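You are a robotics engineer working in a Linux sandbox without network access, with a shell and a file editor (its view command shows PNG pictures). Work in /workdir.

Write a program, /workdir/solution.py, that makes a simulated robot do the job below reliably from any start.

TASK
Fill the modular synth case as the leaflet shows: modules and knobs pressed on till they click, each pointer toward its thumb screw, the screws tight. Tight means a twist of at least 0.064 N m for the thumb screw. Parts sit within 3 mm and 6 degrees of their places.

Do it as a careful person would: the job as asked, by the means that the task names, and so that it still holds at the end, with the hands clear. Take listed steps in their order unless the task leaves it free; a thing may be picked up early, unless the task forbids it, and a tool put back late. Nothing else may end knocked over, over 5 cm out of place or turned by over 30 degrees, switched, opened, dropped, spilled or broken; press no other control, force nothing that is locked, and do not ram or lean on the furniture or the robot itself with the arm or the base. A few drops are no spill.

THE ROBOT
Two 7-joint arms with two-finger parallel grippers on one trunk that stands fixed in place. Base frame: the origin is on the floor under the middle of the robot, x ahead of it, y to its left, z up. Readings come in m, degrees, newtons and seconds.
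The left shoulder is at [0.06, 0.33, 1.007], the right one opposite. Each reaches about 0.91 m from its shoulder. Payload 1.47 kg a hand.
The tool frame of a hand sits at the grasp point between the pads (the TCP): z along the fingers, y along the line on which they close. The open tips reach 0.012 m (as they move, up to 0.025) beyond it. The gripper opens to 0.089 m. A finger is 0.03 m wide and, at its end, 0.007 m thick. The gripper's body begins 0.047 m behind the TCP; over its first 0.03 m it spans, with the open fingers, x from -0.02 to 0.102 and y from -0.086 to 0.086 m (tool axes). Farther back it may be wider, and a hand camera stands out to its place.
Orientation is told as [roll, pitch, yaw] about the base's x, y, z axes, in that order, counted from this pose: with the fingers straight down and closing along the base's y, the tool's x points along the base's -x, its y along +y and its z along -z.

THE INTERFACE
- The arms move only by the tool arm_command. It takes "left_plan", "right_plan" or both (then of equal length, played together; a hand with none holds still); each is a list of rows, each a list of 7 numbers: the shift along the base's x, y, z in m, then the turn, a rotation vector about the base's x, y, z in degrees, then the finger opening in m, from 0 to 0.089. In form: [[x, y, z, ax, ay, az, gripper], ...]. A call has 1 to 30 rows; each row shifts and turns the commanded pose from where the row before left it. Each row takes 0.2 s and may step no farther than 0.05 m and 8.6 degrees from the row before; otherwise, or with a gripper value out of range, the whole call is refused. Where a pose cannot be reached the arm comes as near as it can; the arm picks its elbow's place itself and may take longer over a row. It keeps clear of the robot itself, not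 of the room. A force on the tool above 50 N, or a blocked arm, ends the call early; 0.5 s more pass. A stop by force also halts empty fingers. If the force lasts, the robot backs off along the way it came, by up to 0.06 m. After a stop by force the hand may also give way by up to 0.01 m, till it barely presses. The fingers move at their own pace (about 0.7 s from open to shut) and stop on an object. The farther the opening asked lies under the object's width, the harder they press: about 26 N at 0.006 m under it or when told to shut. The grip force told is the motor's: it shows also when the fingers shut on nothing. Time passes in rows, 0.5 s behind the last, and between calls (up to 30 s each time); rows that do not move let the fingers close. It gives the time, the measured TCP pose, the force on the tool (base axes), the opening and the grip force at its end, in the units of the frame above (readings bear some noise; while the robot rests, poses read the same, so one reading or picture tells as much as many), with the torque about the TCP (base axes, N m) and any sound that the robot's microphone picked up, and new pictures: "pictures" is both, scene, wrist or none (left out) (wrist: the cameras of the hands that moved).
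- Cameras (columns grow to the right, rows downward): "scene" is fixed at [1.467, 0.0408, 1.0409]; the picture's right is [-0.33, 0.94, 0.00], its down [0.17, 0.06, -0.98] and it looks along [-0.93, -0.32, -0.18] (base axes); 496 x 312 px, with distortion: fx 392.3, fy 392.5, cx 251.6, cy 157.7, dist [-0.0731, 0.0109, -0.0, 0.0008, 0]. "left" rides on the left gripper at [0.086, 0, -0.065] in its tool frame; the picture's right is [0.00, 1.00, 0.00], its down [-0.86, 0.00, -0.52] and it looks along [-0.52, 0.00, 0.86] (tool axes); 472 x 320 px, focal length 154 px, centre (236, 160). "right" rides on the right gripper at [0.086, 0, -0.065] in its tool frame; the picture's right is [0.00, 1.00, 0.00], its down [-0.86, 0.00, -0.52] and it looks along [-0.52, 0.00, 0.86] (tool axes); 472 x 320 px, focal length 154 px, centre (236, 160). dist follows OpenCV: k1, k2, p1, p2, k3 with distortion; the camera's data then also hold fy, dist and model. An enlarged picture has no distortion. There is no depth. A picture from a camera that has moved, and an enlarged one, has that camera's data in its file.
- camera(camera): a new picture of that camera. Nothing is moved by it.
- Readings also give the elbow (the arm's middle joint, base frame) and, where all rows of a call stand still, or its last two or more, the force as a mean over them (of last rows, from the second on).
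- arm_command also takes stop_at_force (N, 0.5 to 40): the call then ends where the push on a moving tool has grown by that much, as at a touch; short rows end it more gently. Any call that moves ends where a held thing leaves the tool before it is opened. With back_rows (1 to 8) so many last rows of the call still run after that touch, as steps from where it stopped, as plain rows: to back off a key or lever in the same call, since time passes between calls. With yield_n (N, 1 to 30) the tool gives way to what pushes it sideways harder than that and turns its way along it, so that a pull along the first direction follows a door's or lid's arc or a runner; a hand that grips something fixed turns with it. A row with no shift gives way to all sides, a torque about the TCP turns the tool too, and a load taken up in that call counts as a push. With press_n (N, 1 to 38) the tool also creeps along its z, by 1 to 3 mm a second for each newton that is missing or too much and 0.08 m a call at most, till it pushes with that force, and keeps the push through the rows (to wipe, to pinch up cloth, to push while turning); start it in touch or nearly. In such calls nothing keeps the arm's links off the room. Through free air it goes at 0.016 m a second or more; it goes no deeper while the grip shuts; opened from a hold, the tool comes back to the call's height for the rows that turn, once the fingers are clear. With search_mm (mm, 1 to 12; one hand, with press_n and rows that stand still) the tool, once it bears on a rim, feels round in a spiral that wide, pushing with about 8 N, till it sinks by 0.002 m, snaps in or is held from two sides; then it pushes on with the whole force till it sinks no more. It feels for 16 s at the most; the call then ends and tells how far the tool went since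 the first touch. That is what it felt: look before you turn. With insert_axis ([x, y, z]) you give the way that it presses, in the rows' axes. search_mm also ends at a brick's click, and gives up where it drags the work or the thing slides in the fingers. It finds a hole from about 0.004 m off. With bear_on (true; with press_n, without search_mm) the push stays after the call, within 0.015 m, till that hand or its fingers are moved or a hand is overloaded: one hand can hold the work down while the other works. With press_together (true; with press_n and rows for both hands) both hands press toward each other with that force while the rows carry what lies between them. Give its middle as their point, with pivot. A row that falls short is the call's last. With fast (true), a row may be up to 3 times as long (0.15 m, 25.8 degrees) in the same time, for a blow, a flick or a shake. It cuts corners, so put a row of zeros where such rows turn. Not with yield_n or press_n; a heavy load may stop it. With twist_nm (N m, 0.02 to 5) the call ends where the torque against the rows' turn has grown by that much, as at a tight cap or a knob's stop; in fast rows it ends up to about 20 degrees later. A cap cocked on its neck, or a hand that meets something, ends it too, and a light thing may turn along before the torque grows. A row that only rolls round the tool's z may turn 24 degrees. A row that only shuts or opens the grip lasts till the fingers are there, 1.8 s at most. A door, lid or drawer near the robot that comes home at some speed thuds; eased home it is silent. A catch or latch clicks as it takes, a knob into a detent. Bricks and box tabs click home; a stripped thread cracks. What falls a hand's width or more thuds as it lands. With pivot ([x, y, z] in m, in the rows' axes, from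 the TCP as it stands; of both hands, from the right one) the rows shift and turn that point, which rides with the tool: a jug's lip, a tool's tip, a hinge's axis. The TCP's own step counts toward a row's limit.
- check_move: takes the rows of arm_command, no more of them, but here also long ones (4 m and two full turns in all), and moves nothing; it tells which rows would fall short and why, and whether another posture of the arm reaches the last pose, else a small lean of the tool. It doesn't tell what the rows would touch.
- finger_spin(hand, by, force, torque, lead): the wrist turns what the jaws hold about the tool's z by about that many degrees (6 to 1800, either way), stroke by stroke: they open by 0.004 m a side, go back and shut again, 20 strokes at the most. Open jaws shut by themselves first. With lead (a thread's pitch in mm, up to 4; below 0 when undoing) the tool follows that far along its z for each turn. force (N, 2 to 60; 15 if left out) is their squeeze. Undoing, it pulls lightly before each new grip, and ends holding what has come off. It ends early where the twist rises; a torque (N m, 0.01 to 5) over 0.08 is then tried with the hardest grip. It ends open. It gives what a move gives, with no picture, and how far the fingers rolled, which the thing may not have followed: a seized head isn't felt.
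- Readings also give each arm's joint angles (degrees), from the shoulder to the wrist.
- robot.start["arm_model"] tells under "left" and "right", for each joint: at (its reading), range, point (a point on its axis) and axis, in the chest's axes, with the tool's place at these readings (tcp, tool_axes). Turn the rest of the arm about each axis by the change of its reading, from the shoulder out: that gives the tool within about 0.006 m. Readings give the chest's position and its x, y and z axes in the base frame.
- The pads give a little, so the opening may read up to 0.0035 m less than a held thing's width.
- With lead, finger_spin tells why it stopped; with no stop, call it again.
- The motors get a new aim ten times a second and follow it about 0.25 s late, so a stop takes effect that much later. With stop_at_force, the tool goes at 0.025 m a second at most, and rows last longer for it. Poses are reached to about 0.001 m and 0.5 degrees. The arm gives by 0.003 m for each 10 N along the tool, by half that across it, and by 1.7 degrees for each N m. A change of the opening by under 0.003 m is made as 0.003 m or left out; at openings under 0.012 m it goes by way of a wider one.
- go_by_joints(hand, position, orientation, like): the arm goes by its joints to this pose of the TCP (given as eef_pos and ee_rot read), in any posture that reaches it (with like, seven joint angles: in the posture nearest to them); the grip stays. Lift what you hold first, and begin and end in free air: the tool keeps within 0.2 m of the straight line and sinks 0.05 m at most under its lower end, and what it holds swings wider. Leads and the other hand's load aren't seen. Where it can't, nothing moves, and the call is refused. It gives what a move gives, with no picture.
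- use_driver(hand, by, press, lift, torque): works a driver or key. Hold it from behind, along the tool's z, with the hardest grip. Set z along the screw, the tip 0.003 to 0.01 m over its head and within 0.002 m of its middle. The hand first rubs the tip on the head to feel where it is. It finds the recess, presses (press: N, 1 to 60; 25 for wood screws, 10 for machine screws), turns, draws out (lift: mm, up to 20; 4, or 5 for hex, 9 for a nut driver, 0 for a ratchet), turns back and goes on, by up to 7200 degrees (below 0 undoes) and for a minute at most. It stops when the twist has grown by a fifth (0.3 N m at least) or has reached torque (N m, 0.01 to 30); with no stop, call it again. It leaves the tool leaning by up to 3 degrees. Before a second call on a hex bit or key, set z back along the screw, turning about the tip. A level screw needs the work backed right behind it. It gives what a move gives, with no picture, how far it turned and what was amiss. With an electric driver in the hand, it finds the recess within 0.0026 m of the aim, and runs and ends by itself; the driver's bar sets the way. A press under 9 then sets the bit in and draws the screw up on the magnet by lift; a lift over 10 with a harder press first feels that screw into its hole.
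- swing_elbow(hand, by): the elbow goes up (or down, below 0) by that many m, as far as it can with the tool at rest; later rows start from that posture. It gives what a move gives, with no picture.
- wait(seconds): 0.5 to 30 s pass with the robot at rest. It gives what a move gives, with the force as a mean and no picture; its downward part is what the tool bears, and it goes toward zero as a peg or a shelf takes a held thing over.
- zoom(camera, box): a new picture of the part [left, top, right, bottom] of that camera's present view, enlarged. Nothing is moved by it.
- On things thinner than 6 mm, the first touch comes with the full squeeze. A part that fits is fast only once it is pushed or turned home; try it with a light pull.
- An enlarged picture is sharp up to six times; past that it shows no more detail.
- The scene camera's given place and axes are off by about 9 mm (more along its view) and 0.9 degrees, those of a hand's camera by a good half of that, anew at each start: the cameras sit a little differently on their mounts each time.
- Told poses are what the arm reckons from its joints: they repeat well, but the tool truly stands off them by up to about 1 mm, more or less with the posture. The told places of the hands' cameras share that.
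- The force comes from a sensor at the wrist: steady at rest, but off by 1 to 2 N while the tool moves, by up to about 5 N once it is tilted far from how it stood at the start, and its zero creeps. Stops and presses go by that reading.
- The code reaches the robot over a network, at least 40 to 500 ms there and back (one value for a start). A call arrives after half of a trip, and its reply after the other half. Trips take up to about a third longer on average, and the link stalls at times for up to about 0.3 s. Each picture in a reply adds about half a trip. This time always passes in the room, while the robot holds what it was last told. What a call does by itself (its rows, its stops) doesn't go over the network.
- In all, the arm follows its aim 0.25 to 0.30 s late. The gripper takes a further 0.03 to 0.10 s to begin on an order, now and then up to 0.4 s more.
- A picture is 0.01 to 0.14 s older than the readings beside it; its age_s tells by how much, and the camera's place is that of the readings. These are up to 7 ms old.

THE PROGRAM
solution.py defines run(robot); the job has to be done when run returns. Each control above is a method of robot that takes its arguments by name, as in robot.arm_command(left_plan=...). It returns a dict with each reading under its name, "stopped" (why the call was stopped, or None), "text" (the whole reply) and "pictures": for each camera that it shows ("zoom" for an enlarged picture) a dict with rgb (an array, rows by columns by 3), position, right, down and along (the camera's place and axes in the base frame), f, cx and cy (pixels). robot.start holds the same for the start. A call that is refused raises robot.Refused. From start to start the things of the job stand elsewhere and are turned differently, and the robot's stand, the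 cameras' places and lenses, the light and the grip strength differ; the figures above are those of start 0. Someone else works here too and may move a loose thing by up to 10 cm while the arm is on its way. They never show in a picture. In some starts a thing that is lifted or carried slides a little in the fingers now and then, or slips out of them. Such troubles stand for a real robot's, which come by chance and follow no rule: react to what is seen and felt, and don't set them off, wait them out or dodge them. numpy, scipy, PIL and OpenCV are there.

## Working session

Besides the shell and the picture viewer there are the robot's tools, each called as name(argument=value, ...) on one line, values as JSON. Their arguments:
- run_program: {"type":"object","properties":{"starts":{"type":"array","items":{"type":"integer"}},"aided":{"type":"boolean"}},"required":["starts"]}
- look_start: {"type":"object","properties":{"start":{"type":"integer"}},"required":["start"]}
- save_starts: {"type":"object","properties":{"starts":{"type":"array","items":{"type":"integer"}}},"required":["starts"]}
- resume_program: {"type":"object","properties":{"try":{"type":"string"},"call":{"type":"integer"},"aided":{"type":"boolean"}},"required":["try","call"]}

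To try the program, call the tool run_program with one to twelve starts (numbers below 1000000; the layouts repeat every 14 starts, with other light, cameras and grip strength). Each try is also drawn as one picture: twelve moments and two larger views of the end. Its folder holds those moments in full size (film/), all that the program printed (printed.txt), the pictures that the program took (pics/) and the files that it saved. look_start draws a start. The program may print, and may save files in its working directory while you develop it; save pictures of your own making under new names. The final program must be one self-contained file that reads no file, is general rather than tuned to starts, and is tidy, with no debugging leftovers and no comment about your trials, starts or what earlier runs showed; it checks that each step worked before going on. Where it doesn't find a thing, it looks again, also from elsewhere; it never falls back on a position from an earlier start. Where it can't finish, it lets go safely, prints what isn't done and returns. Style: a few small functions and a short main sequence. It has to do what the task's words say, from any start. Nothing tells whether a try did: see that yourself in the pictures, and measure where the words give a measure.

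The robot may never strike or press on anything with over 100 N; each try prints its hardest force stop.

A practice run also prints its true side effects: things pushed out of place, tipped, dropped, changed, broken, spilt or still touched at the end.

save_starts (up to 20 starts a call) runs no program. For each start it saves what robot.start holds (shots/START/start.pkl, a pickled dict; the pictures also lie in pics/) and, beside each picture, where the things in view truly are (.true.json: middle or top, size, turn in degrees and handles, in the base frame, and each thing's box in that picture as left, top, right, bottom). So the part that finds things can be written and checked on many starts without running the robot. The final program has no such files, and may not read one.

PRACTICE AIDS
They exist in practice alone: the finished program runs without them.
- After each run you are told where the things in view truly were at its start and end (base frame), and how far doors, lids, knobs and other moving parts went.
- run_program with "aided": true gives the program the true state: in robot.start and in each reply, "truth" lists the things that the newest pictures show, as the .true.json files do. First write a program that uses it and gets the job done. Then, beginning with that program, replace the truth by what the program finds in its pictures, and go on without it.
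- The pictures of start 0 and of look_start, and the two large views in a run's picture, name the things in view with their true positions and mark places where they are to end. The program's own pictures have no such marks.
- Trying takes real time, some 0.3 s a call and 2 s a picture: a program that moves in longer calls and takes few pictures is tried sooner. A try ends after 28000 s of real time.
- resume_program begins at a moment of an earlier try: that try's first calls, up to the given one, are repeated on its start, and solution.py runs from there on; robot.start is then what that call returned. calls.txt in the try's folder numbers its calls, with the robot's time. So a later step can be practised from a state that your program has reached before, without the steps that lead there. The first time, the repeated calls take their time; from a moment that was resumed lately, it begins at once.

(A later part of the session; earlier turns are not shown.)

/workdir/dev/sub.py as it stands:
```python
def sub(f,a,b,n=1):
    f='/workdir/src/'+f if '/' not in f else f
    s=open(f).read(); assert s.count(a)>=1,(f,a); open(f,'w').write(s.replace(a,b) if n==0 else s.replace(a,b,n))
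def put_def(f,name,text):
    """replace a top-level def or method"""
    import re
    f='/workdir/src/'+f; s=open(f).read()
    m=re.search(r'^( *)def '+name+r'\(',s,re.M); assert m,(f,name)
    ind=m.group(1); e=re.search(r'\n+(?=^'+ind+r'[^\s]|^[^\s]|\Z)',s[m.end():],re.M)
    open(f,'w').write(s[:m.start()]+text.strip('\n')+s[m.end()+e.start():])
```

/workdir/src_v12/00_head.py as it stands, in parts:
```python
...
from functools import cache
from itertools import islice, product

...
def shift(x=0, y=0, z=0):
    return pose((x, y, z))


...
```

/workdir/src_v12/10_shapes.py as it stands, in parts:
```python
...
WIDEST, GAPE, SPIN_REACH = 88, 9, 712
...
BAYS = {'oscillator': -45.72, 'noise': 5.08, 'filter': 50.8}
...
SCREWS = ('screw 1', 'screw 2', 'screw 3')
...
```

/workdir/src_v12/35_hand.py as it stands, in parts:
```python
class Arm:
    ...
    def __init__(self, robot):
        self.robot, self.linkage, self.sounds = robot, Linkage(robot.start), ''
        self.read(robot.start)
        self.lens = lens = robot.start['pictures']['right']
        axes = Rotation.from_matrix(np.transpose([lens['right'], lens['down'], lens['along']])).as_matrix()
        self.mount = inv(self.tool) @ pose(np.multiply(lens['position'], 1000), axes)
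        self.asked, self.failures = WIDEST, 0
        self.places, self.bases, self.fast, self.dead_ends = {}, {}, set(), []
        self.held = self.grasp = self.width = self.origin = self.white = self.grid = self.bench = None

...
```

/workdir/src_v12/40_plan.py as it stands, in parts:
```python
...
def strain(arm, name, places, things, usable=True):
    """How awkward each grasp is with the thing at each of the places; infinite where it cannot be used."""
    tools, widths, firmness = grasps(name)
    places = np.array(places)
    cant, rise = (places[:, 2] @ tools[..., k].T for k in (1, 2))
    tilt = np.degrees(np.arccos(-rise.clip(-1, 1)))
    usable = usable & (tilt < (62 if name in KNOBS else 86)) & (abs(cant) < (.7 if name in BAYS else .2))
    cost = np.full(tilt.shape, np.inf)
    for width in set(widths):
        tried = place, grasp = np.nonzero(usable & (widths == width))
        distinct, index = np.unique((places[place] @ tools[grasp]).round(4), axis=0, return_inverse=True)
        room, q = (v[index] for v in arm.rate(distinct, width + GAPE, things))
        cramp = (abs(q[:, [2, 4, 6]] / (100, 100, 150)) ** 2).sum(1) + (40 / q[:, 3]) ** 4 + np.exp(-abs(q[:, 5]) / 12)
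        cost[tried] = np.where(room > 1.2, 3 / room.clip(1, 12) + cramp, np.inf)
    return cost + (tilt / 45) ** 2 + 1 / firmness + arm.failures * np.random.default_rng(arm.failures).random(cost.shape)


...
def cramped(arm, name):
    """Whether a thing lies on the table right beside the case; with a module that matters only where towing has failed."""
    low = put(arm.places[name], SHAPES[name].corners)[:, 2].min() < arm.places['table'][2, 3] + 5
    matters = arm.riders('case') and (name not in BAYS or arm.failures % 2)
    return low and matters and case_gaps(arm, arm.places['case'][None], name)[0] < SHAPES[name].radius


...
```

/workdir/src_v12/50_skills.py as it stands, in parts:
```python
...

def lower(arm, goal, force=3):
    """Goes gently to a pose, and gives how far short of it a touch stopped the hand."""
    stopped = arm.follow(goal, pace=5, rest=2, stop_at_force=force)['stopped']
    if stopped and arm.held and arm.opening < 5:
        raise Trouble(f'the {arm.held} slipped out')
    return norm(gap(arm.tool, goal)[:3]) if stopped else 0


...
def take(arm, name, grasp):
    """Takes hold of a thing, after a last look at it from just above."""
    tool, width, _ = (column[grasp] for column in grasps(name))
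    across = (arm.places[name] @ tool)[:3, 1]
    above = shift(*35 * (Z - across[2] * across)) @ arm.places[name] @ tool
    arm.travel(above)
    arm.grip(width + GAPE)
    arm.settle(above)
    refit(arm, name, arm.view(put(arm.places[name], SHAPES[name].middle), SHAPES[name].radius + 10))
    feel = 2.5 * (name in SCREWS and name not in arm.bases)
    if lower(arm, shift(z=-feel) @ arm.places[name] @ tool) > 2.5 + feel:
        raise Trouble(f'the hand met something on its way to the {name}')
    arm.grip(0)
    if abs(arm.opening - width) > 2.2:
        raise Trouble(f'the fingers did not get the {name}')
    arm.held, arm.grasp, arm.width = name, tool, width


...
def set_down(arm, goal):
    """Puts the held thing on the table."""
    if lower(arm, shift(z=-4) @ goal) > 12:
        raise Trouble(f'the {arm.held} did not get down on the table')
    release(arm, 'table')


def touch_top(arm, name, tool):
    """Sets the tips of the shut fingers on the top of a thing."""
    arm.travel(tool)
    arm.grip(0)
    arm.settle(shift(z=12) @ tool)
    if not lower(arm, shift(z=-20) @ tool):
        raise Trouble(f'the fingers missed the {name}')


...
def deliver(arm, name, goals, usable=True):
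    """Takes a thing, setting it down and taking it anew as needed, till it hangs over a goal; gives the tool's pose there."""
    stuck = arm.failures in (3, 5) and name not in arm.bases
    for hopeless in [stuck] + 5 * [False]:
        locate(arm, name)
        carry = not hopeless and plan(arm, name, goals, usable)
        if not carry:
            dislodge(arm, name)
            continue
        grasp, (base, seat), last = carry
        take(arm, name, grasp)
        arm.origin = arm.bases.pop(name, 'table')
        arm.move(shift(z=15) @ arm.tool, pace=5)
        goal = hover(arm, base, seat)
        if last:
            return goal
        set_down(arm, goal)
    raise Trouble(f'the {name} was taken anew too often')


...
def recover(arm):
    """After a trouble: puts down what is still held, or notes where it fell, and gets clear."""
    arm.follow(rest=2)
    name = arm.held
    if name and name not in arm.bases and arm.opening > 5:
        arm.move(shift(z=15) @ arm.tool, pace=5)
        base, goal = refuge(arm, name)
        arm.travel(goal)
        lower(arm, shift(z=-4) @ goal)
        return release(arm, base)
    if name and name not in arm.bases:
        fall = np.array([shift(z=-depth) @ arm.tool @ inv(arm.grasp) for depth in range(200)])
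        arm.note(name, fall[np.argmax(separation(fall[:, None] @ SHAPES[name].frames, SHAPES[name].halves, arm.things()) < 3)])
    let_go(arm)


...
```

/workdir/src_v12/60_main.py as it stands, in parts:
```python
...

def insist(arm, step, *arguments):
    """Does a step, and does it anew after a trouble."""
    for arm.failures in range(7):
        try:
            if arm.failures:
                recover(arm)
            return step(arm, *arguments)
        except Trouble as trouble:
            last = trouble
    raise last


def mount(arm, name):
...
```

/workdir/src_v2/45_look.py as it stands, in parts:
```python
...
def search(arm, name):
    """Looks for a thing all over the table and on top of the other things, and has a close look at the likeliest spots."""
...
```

```bash
cd /workdir; for s in 817 824; do n=$(grep -n -m1 -E "stop: stopped.*(50|force on the tool (was|rose|above))" runs/050_start$s/trace.txt | cut -d: -f1); echo "== $s line $n"; [ -n "$n" ] && sed -n "$((n-6)),$((n+9))p" runs/050_start$s/trace.txt | grep -v SWING | cut -c1-290; done; grep -o "stop: stopped[^|]*" runs/050*/trace.txt | sed 's/row [0-9]*//' | cut -d: -f3- | sort | uniq -c
```

```text
== 817 line 152
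[157 t317]   fit 110 noise  0.89 [ 558.2 -151.7  748.9] d [-0.5  0.4  0.7 -0.1 -0.   0.1]
[157 t317] plan noise w12 c0.50 t65@-90 > t20@83 case [ 680.4 -217.3  800.7] True 0.5s
[167 t336]   fit 111 noise  0.92 [ 558.7 -152.   748.8] d [ 0.4 -0.3 -0.  -0.  -0.   0. ]
[175 t351]   fit 112 noise held 0.91 [ 701.2 -214.9  829.2] d [-0.2 -0.4 -0.6 -1.1 -0.1 -0.3]
[178 t355]   fit 113 case  0.97 [ 702.1 -209.1  751.3] d [ 0.5 -0.   0.2 -0.  -0.  -0. ]
[179 t355]   fit 114 noise held 0.90 [ 700.7 -214.   811.2] d [ 0.  -0.   0.1  0.1  0.   0.1]
[182 t362]   * arm_command {'stop_at_force': 3} | stop: stopped in row 10 : touch | heard: None F [-0.3, 1.0, -1.1] T [0.06, -0.06, -0.03] p [0.681, -0.2177, 0.8092] w 0.012 q [7.2, 39.2, -3.7, 90.2, 30.7, 50.7, 81.3] {}
[183 t365]   * arm_command {'stop_at_force': 25} | stop: stopped in row 8 : touch | heard: snap F [-3.6, 1.3, -0.3] T [0.05, -0.03, -0.08] p [0.681, -0.2169, 0.8006] w 0.012 q [7.0, 40.0, -3.4, 90.4, 31.2, 49.8, 80.5] {}
[183 t365] let_go q [ 7. 40. -3. 90. 31. 50. 80.]
[184 t366]   * arm_command {'yield_n': 2} | stop:  | heard: None F [-3.3, 2.6, 0.5] T [0.08, -0.01, -0.07] p [0.681, -0.2169, 0.8006] w 0.012 q [7.0, 40.0, -3.3, 90.4, 31.3, 49.8, 80.4] {}
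[186 t369] sits_well noise q [ 7. 38. -4. 90. 30. 52. 82.]
[186 t369] locate case q [ 7. 38. -4. 90. 30. 52. 82.]
[192 t380]   fit 115 case  0.93 [ 701.8 -209.3  751.1] d [-0.4 -0.2 -0.2 -0.  -0.   0. ]
[192 t380] locate noise q [  7.  15.   4. 115.  -2.  35.   2.]
[194 t383]   fit 116 noise  0.99 [ 701.4 -214.   763. ] d [ 0.3  0.3 -0.1 -0.  -0.   0.7]
[194 t383] plug_in filter q [  6.  17.   4. 115.  -2.  33.   1.]
== 824 line 114
[60 t119]   fit 97 oscillator  0.99 [610.5  59.3 754.8] d [ 0.6  1.8 -0.   0.  -0.  -0.8]
[60 t119] plan oscillator w12 c0.50 t20@-5 > t20@-16 case [750.5  -5.6 800.5] True 35.2s
[66 t141]   fit 98 oscillator  0.84 [610.3  59.3 754.7] d [-0.2 -0.  -0.1 -0.  -0.   0.1]
[74 t154]   fit 99 oscillator held 0.91 [762.1  11.9 810.4] d [-0.   0.   0.4 -0.1 -0.5 -0. ]
[76 t156]   fit 100 case  0.95 [806.1  -0.7 751.1] d [ 0.7  0.1  0.2 -0.  -0.   0. ]
[77 t156]   fit 101 oscillator held 0.85 [761.9  12.  811.1] d [-0.   0.1  0.  -0.1  0.1  0. ]
[80 t163]   * arm_command {'stop_at_force': 3} | stop: stopped in row 11 : touch | heard: None F [0.8, 0.4, -2.8] T [0.0, 0.03, -0.02] p [0.7508, -0.0054, 0.8064] w 0.012 q [34.0, 63.6, -11.3, 51.1, -5.1, 52.1, 49.3] {}
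[81 t165]   * arm_command {'stop_at_force': 25} | stop: stopped in row 8 : touch | heard: snap F [-2.4, -0.6, -0.2] T [-0.13, -0.07, 0.0] p [0.7521, -0.0057, 0.8003] w 0.012 q [34.0, 64.4, -11.5, 50.9, -5.3, 51.4, 49.5] {}
[81 t165] let_go q [ 34.  64. -12.  51.  -5.  51.  50.]
[82 t167]   * arm_command {'yield_n': 2} | stop:  | heard: None F [-3.3, -2.4, 1.1] T [-0.12, -0.14, 0.04] p [0.7521, -0.0057, 0.8003] w 0.012 q [34.0, 64.5, -11.5, 50.7, -5.3, 51.6, 49.5] {}
[84 t170] sits_well oscillator q [ 34.  63. -11.  49.  -5.  55.  49.]
[84 t170] locate case q [ 34.  63. -11.  49.  -5.  55.  49.]
[89 t176]   fit 102 case  0.96 [806.2  -0.6 751.2] d [0.1 0.1 0.1 0.  0.  0. ]
[89 t176] locate oscillator q [22. 48.  4. 64. -4. 53.  2.]
[91 t179]   fit 103 oscillator  0.88 [762.6  12.  763.2] d [ 0.3 -0.1 -0.   0.   0.  -0. ]
[91 t179] plug_in noise q [23. 41.  4. 77. -4. 48.  2.]
     14  stopped in  : it sank and bears again, or is held from two sides 
      2  stopped in  : the force on the tool passed its limit at 50 N (the readings are from after the stop) 
      9  stopped in  : the held thing left the tool 
    231  stopped in  : touch 
```

```bash
cd /workdir; for s in 817 824; do n=$(grep -n -m1 "passed its limit" runs/050_start$s/trace.txt | cut -d: -f1); echo "== $s line $n"; sed -n "$((n-7)),$((n+12))p" runs/050_start$s/trace.txt | grep -v SWING | sed 's/T \[[^]]*\]//; s/stopped in //; s/arm_command//' | cut -c1-230; done; grep -c "passed its limit" runs/0[345]*/trace.txt | grep -v ":0"; grep -h "passed its limit" runs/0[345]*/trace.txt | cut -c1-260
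```

```text
== 817 line 204
[284 t545] stand screw 2 q [ -5.  -3.   0. 148.   0.  20.   0.]
[284 t545] locate block q [ -5.  -3.   0. 148.   0.  20.   0.]
[289 t552]   fit 132 block  1.00 [ 524.7 -372.4  736.9] d [-0.1  0.6 -0.   0.  -0.   0.1]
[289 t552] locate screw 2 q [ -4.  -4.  10. 145. -23.  32.  74.]
[291 t555]   fit 133 screw 2  0.87 [ 470.1 -303.6  736.9] d [-0.1  0.5  0.1  0.  -0.  -0.3]
[291 t555] plan screw 2 w16 c0.35 t10@34 > t75@-90 block [ 524.7 -354.9  769.7] True 9.7s
[297 t572]   fit 134 screw 2  0.97 [ 470.7 -303.3  737.1] d [ 0.6  0.3  0.1 -0.   0.   0.6]
[298 t575]   *  {'stop_at_force': 3} | stop: row 9 : the force on the tool passed its limit at 50 N (the readings are from after the stop) | heard: None F [-0.7, -0.6, 2.0]  p [0.4539, -0.315, 0.7573] w 0.0248 q [-7.8, 9.2, 10.1, 
[306 t588]   fit 135 screw 2 held 0.90 [ 524.7 -373.2  779.4] d [ 0.  -0.2 -0.8 -0.  -0.1  0.2]
[308 t591]   fit 136 block  1.00 [ 524.5 -373.   737. ] d [-0.2 -0.7  0.1  0.   0.  -0. ]
[309 t591]   fit 137 screw 2 held 0.90 [ 524.4 -373.4  772.2] d [-0.   0.   0.   0.1  0.  -0. ]
[311 t595] let_go q [ 23.  47.   1. 106. -62.  88. 155.]
[312 t597]   *  {'yield_n': 2} | stop:  | heard: None F [-0.3, -0.3, 1.2]  p [0.5243, -0.3552, 0.7705] w 0.0161 q [23.1, 46.8, 1.4, 105.7, -62.2, 88.3, 155.0] {'stops so far': '1, the hardest at 50 N'}
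[314 t600] locate screw 2 q [ 23.  43.   1. 108. -62.  89. 153.]
[320 t608]   fit 138 screw 2  0.82 [ 524.1 -372.9  747.6] d [-0.4  0.2  0.1 -0.  -0.  -0.3]
[320 t608] stand screw 1 q [ -0.  -2.   5. 144. -24.  32.  75.]
[320 t608] locate block q [ -0.  -2.   5. 144. -24.  32.  75.]
[322 t610]   fit 139 block  1.00 [ 524.7 -372.1  736.9] d [ 0.2  0.9 -0.1 -0.  -0.   0.1]
[322 t610] locate screw 1 q [  0.  -3.   5. 145. -23.  32.  75.]
[327 t618]   fit 140 screw 1  0.88 [ 729.1 -389.2  737.1] d [ 0.1  0.   0.1  0.  -0.  -0.2]
== 824 line 169
[191 t380]   fit 117 filter  0.99 [492.4  68.5 754.8] d [ 0.5 -0.2 -0.1  0.   0.   0.1]
[199 t395]   fit 118 filter held 0.60 [851.9 -14.2 826.6] d [-2.1  0.8 -3.2  2.9 11.7 -1.5]
[203 t401]   fit 119 case  0.88 [806.3  -0.4 751.1] d [ 1.   0.4 -0.  -0.   0.  -0. ]
[204 t401]   fit 120 filter held 0.83 [858.5 -15.7 799.2] d [  4.1  -0.7 -11.3  -3.7  -8.5  -0.3]
[207 t407]   *  {'stop_at_force': 3} | stop: row 6 : touch | heard: None F [0.7, 1.1, 1.0]  p [0.8423, -0.0337, 0.8412] w 0.012 q [33.0, 67.3, -17.1, 52.6, -44.7, 27.5, 81.7] {}
[208 t418]   *  {'press_n': 25, 'search_mm': 3, 'insert_axis': [0, 0, -1]} | stop: row 2 : it sank and bears again, or is held from two sides | heard: None F [3.5, 1.8, -0.1]  p [0.8286, -0.0282, 0.8238] w 0.012 q [36.3, 67.8, -20
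[209 t420]   *  {'stop_at_force': 25} | stop: row 8 : touch | heard: None F [3.1, 1.1, 1.1]  p [0.8302, -0.0287, 0.8193] w 0.012 q [36.7, 68.7, -21.2, 54.2, -45.4, 28.3, 87.4] {}
[210 t429]   *  {'press_n': 32, 'search_mm': 3, 'insert_axis': [0, 0, -1]} | stop: row 2 : the force on the tool passed its limit at 50 N (the readings are from after the stop) | heard: None F [0.8, 0.8, 1.7]  p [0.8296, -0.0278, 
[211 t431]   *  {'stop_at_force': 32} | stop: row 8 : touch | heard: None F [-4.0, -0.4, 3.8]  p [0.8297, -0.0278, 0.8102] w 0.012 q [37.6, 70.8, -22.9, 52.7, -44.9, 29.1, 88.1] {'stops so far': '1, the hardest at 50 N'}
[212 t448]   *  {'press_n': 38, 'search_mm': 3, 'insert_axis': [0, 0, -1]} | stop:  | heard: None F [2.5, 1.8, 3.4]  p [0.8269, -0.0297, 0.8106] w 0.012 q [37.9, 70.3, -22.9, 53.1, -43.0, 30.4, 86.5] {'the right tool went since th
[213 t451]   *  {'stop_at_force': 38} | stop: row 9 : touch | heard: None F [-1.8, -0.6, 4.7]  p [0.8269, -0.0297, 0.8103] w 0.012 q [38.4, 70.5, -23.9, 53.4, -43.2, 29.9, 87.6] {'stops so far': '1, the hardest at 50 N'}
[213 t451] !! TROUBLE the filter did not click
[213 t451] recover q [ 38.  70. -24.  53. -43.  30.  88.]
[220 t464]   * go_by_joints {} | stop:  | heard: None F [0.1, 0.8, -0.2]  p [0.497, 0.0117, 0.8909] w 0.012 q [56.8, 18.7, -3.0, 117.5, -68.6, 55.9, 127.8] {'stops so far': '1, the hardest at 50 N'}
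[221 t469] let_go q [ 57.  30.  -4. 116. -74.  52. 139.]
[222 t471]   *  {'yield_n': 2} | stop:  | heard: None F [0.3, 1.1, -0.1]  p [0.4964, 0.0118, 0.8028] w 0.012 q [57.1, 30.0, -3.9, 115.8, -74.1, 52.2, 138.6] {'stops so far': '1, the hardest at 50 N'}
[224 t473] plug_in filter q [ 57.  26.  -3. 116. -72.  53. 135.]
[224 t473] locate case q [ 57.  26.  -3. 116. -72.  53. 135.]
runs/034_start311/trace.txt:1
runs/047_start713/trace.txt:1
runs/050_start817/trace.txt:1
runs/050_start824/trace.txt:1
[249 t410]   * arm_command {'press_n': 32, 'search_mm': 3, 'insert_axis': [0, 0, -1]} | stop: stopped in row 2 : the force on the tool passed its limit at 50 N (the readings are from after the stop) | heard: snap F [0.0, -0.4, -0.3] T [0.04, 0.02, 0.03] p [0.7
[327 t573]   * arm_command {'stop_at_force': 32} | stop: stopped in row 8 : the force on the tool passed its limit at 50 N (the readings are from after the stop) | heard: snap F [-3.1, -0.6, 1.8] T [0.01, 0.12, 0.01] p [0.8019, -0.2529, 0.7967] w 0.012 q [9.2,
[298 t575]   * arm_command {'stop_at_force': 3} | stop: stopped in row 9 : the force on the tool passed its limit at 50 N (the readings are from after the stop) | heard: None F [-0.7, -0.6, 2.0] T [0.07, -0.01, 0.01] p [0.4539, -0.315, 0.7573] w 0.0248 q [-7.8
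[210 t429]   * arm_command {'press_n': 32, 'search_mm': 3, 'insert_axis': [0, 0, -1]} | stop: stopped in row 2 : the force on the tool passed its limit at 50 N (the readings are from after the stop) | heard: None F [0.8, 0.8, 1.7] T [0.04, 0.26, -0.1] p [0.829
```

```bash
cd /workdir; cat > dev/t63.py <<'E'
import re,glob,collections,numpy as np
np.set_printoptions(precision=1,suppress=True)
rows=[]
for f in sorted(glob.glob('/workdir/runs/0[345]*/trace.txt')):
    run=f.split('/')[3]
    if int(run[:3])<33: continue
    cur=None
    for l in open(f):
        m=re.search(r'plan (screw \d|\w+ knob|oscillator|noise|filter) w(\d+) c([\d.]+) t(\d+).*(True|False)',l)
        h=re.search(r'held ([\d.]+) .* d \[(.*)\]',l)
        if m: cur=dict(run=run[1:3]+'_'+run[9:],name=m[1],c=m[3],last=m[5],d=np.zeros(6),sh=[],out='ok',feel=0,open=True);rows.append(cur)
        elif not cur: continue
        elif h: cur['d']+=np.array(h[2].split(),float);cur['sh'].append(float(h[1]))
        elif 'DROP' in l: cur['out']='inj';cur=None
        elif 'search_mm' in l: cur['feel']+=1
        elif 'TROUBLE' in l: cur['out']=l.split('TROUBLE')[1][:45].strip();cur=None
        elif re.search(r'\] (plug_in|stand|fasten|push_on) ',l): cur=None
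for r in sorted(rows,key=lambda r:(r['name'][-4:]=='knob','screw' in r['name'],np.linalg.norm(r['d'][:3]))):
    if r['last']=='True' and (np.linalg.norm(r['d'][:3])>4.2 or np.linalg.norm(r['d'][3:])>7): print(r['run'],r['name'],r['c'],r['d'],r['sh'],'feel',r['feel'],r['out'])
E
python dev/t63.py
```

```text
45_618 noise 0.45 [-1.2  0.1  1.8 -1.  -7.3  0.6] [0.43] feel 0 the noise does not sit well in the fingers
48_724 filter 0.75 [ 0.   0.5 -4.6  1.1  0.3  0.1] [0.85, 0.87] feel 0 ok
49_805 filter 0.75 [ 0.2 -0.8 -4.9  0.2  0.2 -0.1] [0.85, 0.89] feel 0 ok
33_201 oscillator 0.75 [ 0.1 -0.6 -5.   0.7  0.  -0.1] [0.85, 0.87] feel 0 ok
41_409 filter 0.50 [ 0.4 -0.2 -5.2  0.  -1.1  0. ] [0.88, 0.89] feel 1 ok
46_702 filter 0.75 [ 0.3  0.  -5.3  0.  -0.5  0.2] [0.87, 0.88] feel 1 ok
42_517 filter 0.59 [ 0.7 -0.1 -5.8  0.3 -1.6 -0.3] [0.94, 0.95] feel 1 ok
42_508 filter 0.75 [ 0.   0.  -6.   0.3  0.2  0. ] [0.86, 0.91] feel 0 ok
33_203 filter 0.75 [ 0.3 -0.1 -6.9  0.9  0.3 -0.1] [0.92, 0.9] feel 0 ok
49_808 noise 0.32 [ 1.5 -3.3 -6.3 -6.8 -2.4 -0.3] [0.58] feel 0 the noise does not sit well in the fingers
33_205 filter 0.75 [-0.3  0.  -7.9 -0.1 -0.7  0.2] [0.88, 0.91] feel 1 ok
42_512 filter 0.50 [ 0.  -0.3 -9.9  0.1 -0.4 -0.1] [0.93, 0.96] feel 0 ok
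34_311 filter 0.54 [ -2.3  -0.1 -11.3  -0.1  -0.5   0. ] [0.83, 0.84] feel 1 ok
42_508 oscillator 0.75 [ -1.9   0.1 -13.9   0.9   0.7   0.2] [0.7, 0.82] feel 0 ok
50_824 filter 0.22 [  2.    0.1 -14.5  -0.8   3.2  -1.8] [0.6, 0.83] feel 3 the filter did not click
41_413 noise 0.72 [ -5.4   0.2 -14.7   0.2  -1.1  -0.1] [0.76, 0.94] feel 1 ok
46_702 screw 2 0.35 [ 0.1 -3.9 -1.  -7.7 -0.6  1.5] [0.92, 0.91] feel 0 ok
49_810 screw 2 0.47 [ 1.2  3.1 -7.3 15.4 -7.1 -0.8] [0.51, 0.56] feel 0 the screw 2 fell off the block
49_807 blue knob 0.75 [ 0.1  0.1 -0.4  7.1 -1.7  1. ] [0.49] feel 0 the blue knob does not sit well in the finge
50_808 blue knob 0.75 [  0.3   0.6   0.    2.9 -12.3   0. ] [0.62, 0.6] feel 1 the blue knob did not get on its shaft
43_529 red knob 0.75 [  0.    0.  -10.9   0.    0.1  -0.6] [0.5, 0.75] feel 0 the red knob did not click
```

```bash
cd /workdir; grep -n "lower(" src/*.py | cut -c1-140; python - <<'E'
import sys; sys.path.insert(0,'dev')
from sub import *
sub('00_head.py',"from itertools import islice, product","from itertools import count, islice, product")
sub('35_hand.py',"self.asked, self.failures = WIDEST, 0","self.asked, self.failures, self.slips = WIDEST, 0, 0")
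sub('40_plan.py',"""    return cost + (tilt / 45) ** 2 + 1 / firmness + arm.failures * np.random.default_rng(arm.failures).random(cost.shape)""",
"""    variety = min(arm.failures, 6) * np.random.default_rng(arm.failures).random(cost.shape)
    return cost + (tilt / 45) ** 2 + (1 + 2 * arm.slips) / firmness + variety""")
sub('40_plan.py','''"""How awkward each grasp is with the thing at each of the places; infinite where it cannot be used."""''',
'''"""How awkward each grasp is with the thing at each of the places, infinite where it cannot be used; slips call for firmer ones."""''')
sub('40_plan.py',"(name not in BAYS or arm.failures % 2)","(name not in BAYS or arm.failures % 4 == 1)")
sub('50_skills.py',"def lower(arm, goal, force=3):","def lower(arm, goal, pace=5):")
sub('50_skills.py',"pace=5, rest=2, stop_at_force=force)","pace=pace, rest=2, stop_at_force=3)")
sub('50_skills.py',"if lower(arm, shift(z=-feel) @ arm.places[name] @ tool) > 2.5 + feel:","if lower(arm, shift(z=-deeper) @ arm.places[name] @ tool, pace=3) > 2.5 + deeper:")
sub('50_skills.py',"    feel = 2.5 * (name in SCREWS","    deeper = 2.5 * (name in SCREWS")
sub('50_skills.py',"if lower(arm, shift(z=-4) @ goal) > 12:","if lower(arm, shift(z=-4) @ goal, pace=3) > 12:")
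sub('50_skills.py',"if not lower(arm, shift(z=-20) @ tool):","if not lower(arm, shift(z=-20) @ tool, pace=3):")
sub('50_skills.py',"stuck = arm.failures in (3, 5) and name not in arm.bases","stuck = arm.failures in (3, 5, 11) and name not in arm.bases")
sub('50_skills.py',"""    if name and name not in arm.bases:
        fall =""","""    if name and name not in arm.bases:
        arm.slips += 1
        fall =""")
put_def('60_main.py','insist','''def insist(arm, step, *arguments):
    """Does a step, and does it anew after a trouble, seven times in all; a slip takes up only a third of a time."""
    arm.slips = 0
    for arm.failures in count():
        try:
            if arm.failures:
                recover(arm)
            return step(arm, *arguments)
        except Trouble:
            if arm.failures - arm.slips * 2 / 3 > 5:
                raise
''')
E
grep -n "count" src/*.py; ./build.sh dev/trace.py; grep -n "insist\|failures\|slips" dev/mc.py
```

```text
src/50_skills.py:5:def lower(arm, goal, force=3):
src/50_skills.py:27:    if lower(arm, shift(z=-feel) @ arm.places[name] @ tool) > 2.5 + feel:
src/50_skills.py:67:    if lower(arm, shift(z=-4) @ goal) > 12:
src/50_skills.py:77:    if not lower(arm, shift(z=-20) @ tool):
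src/50_skills.py:149:        lower(arm, shift(z=-4) @ goal)
src/50_skills.py:169:    on_rim = lower(arm, goal) > 18
src/50_skills.py:191:    if lower(arm, goal) > 4:
src/50_skills.py:223:    if lower(arm, goal) > 3 and lower(arm, goal) > 4:
src/50_skills.py:262:        if lower(arm, goal) > 7 or missed:
src/60_main.py:73:            lower(arm, shift(z=-arm.cruise()) @ arm.tool)
src/00_head.py:4:from itertools import count, islice, product
src/60_main.py:36:    for arm.failures in count():
loads
```

```bash
cd /workdir; python - <<'E'
import sys; sys.path.insert(0,'dev')
from sub import *
sub('50_skills.py',"in (3, 5, 11) and","in (3, 5) and")
sub('50_skills.py',"        lower(arm, shift(z=-4) @ goal)\n","        lower(arm, shift(z=-4) @ goal, pace=3)\n")
E
./build.sh dev/trace.py
```

```text
loads
```

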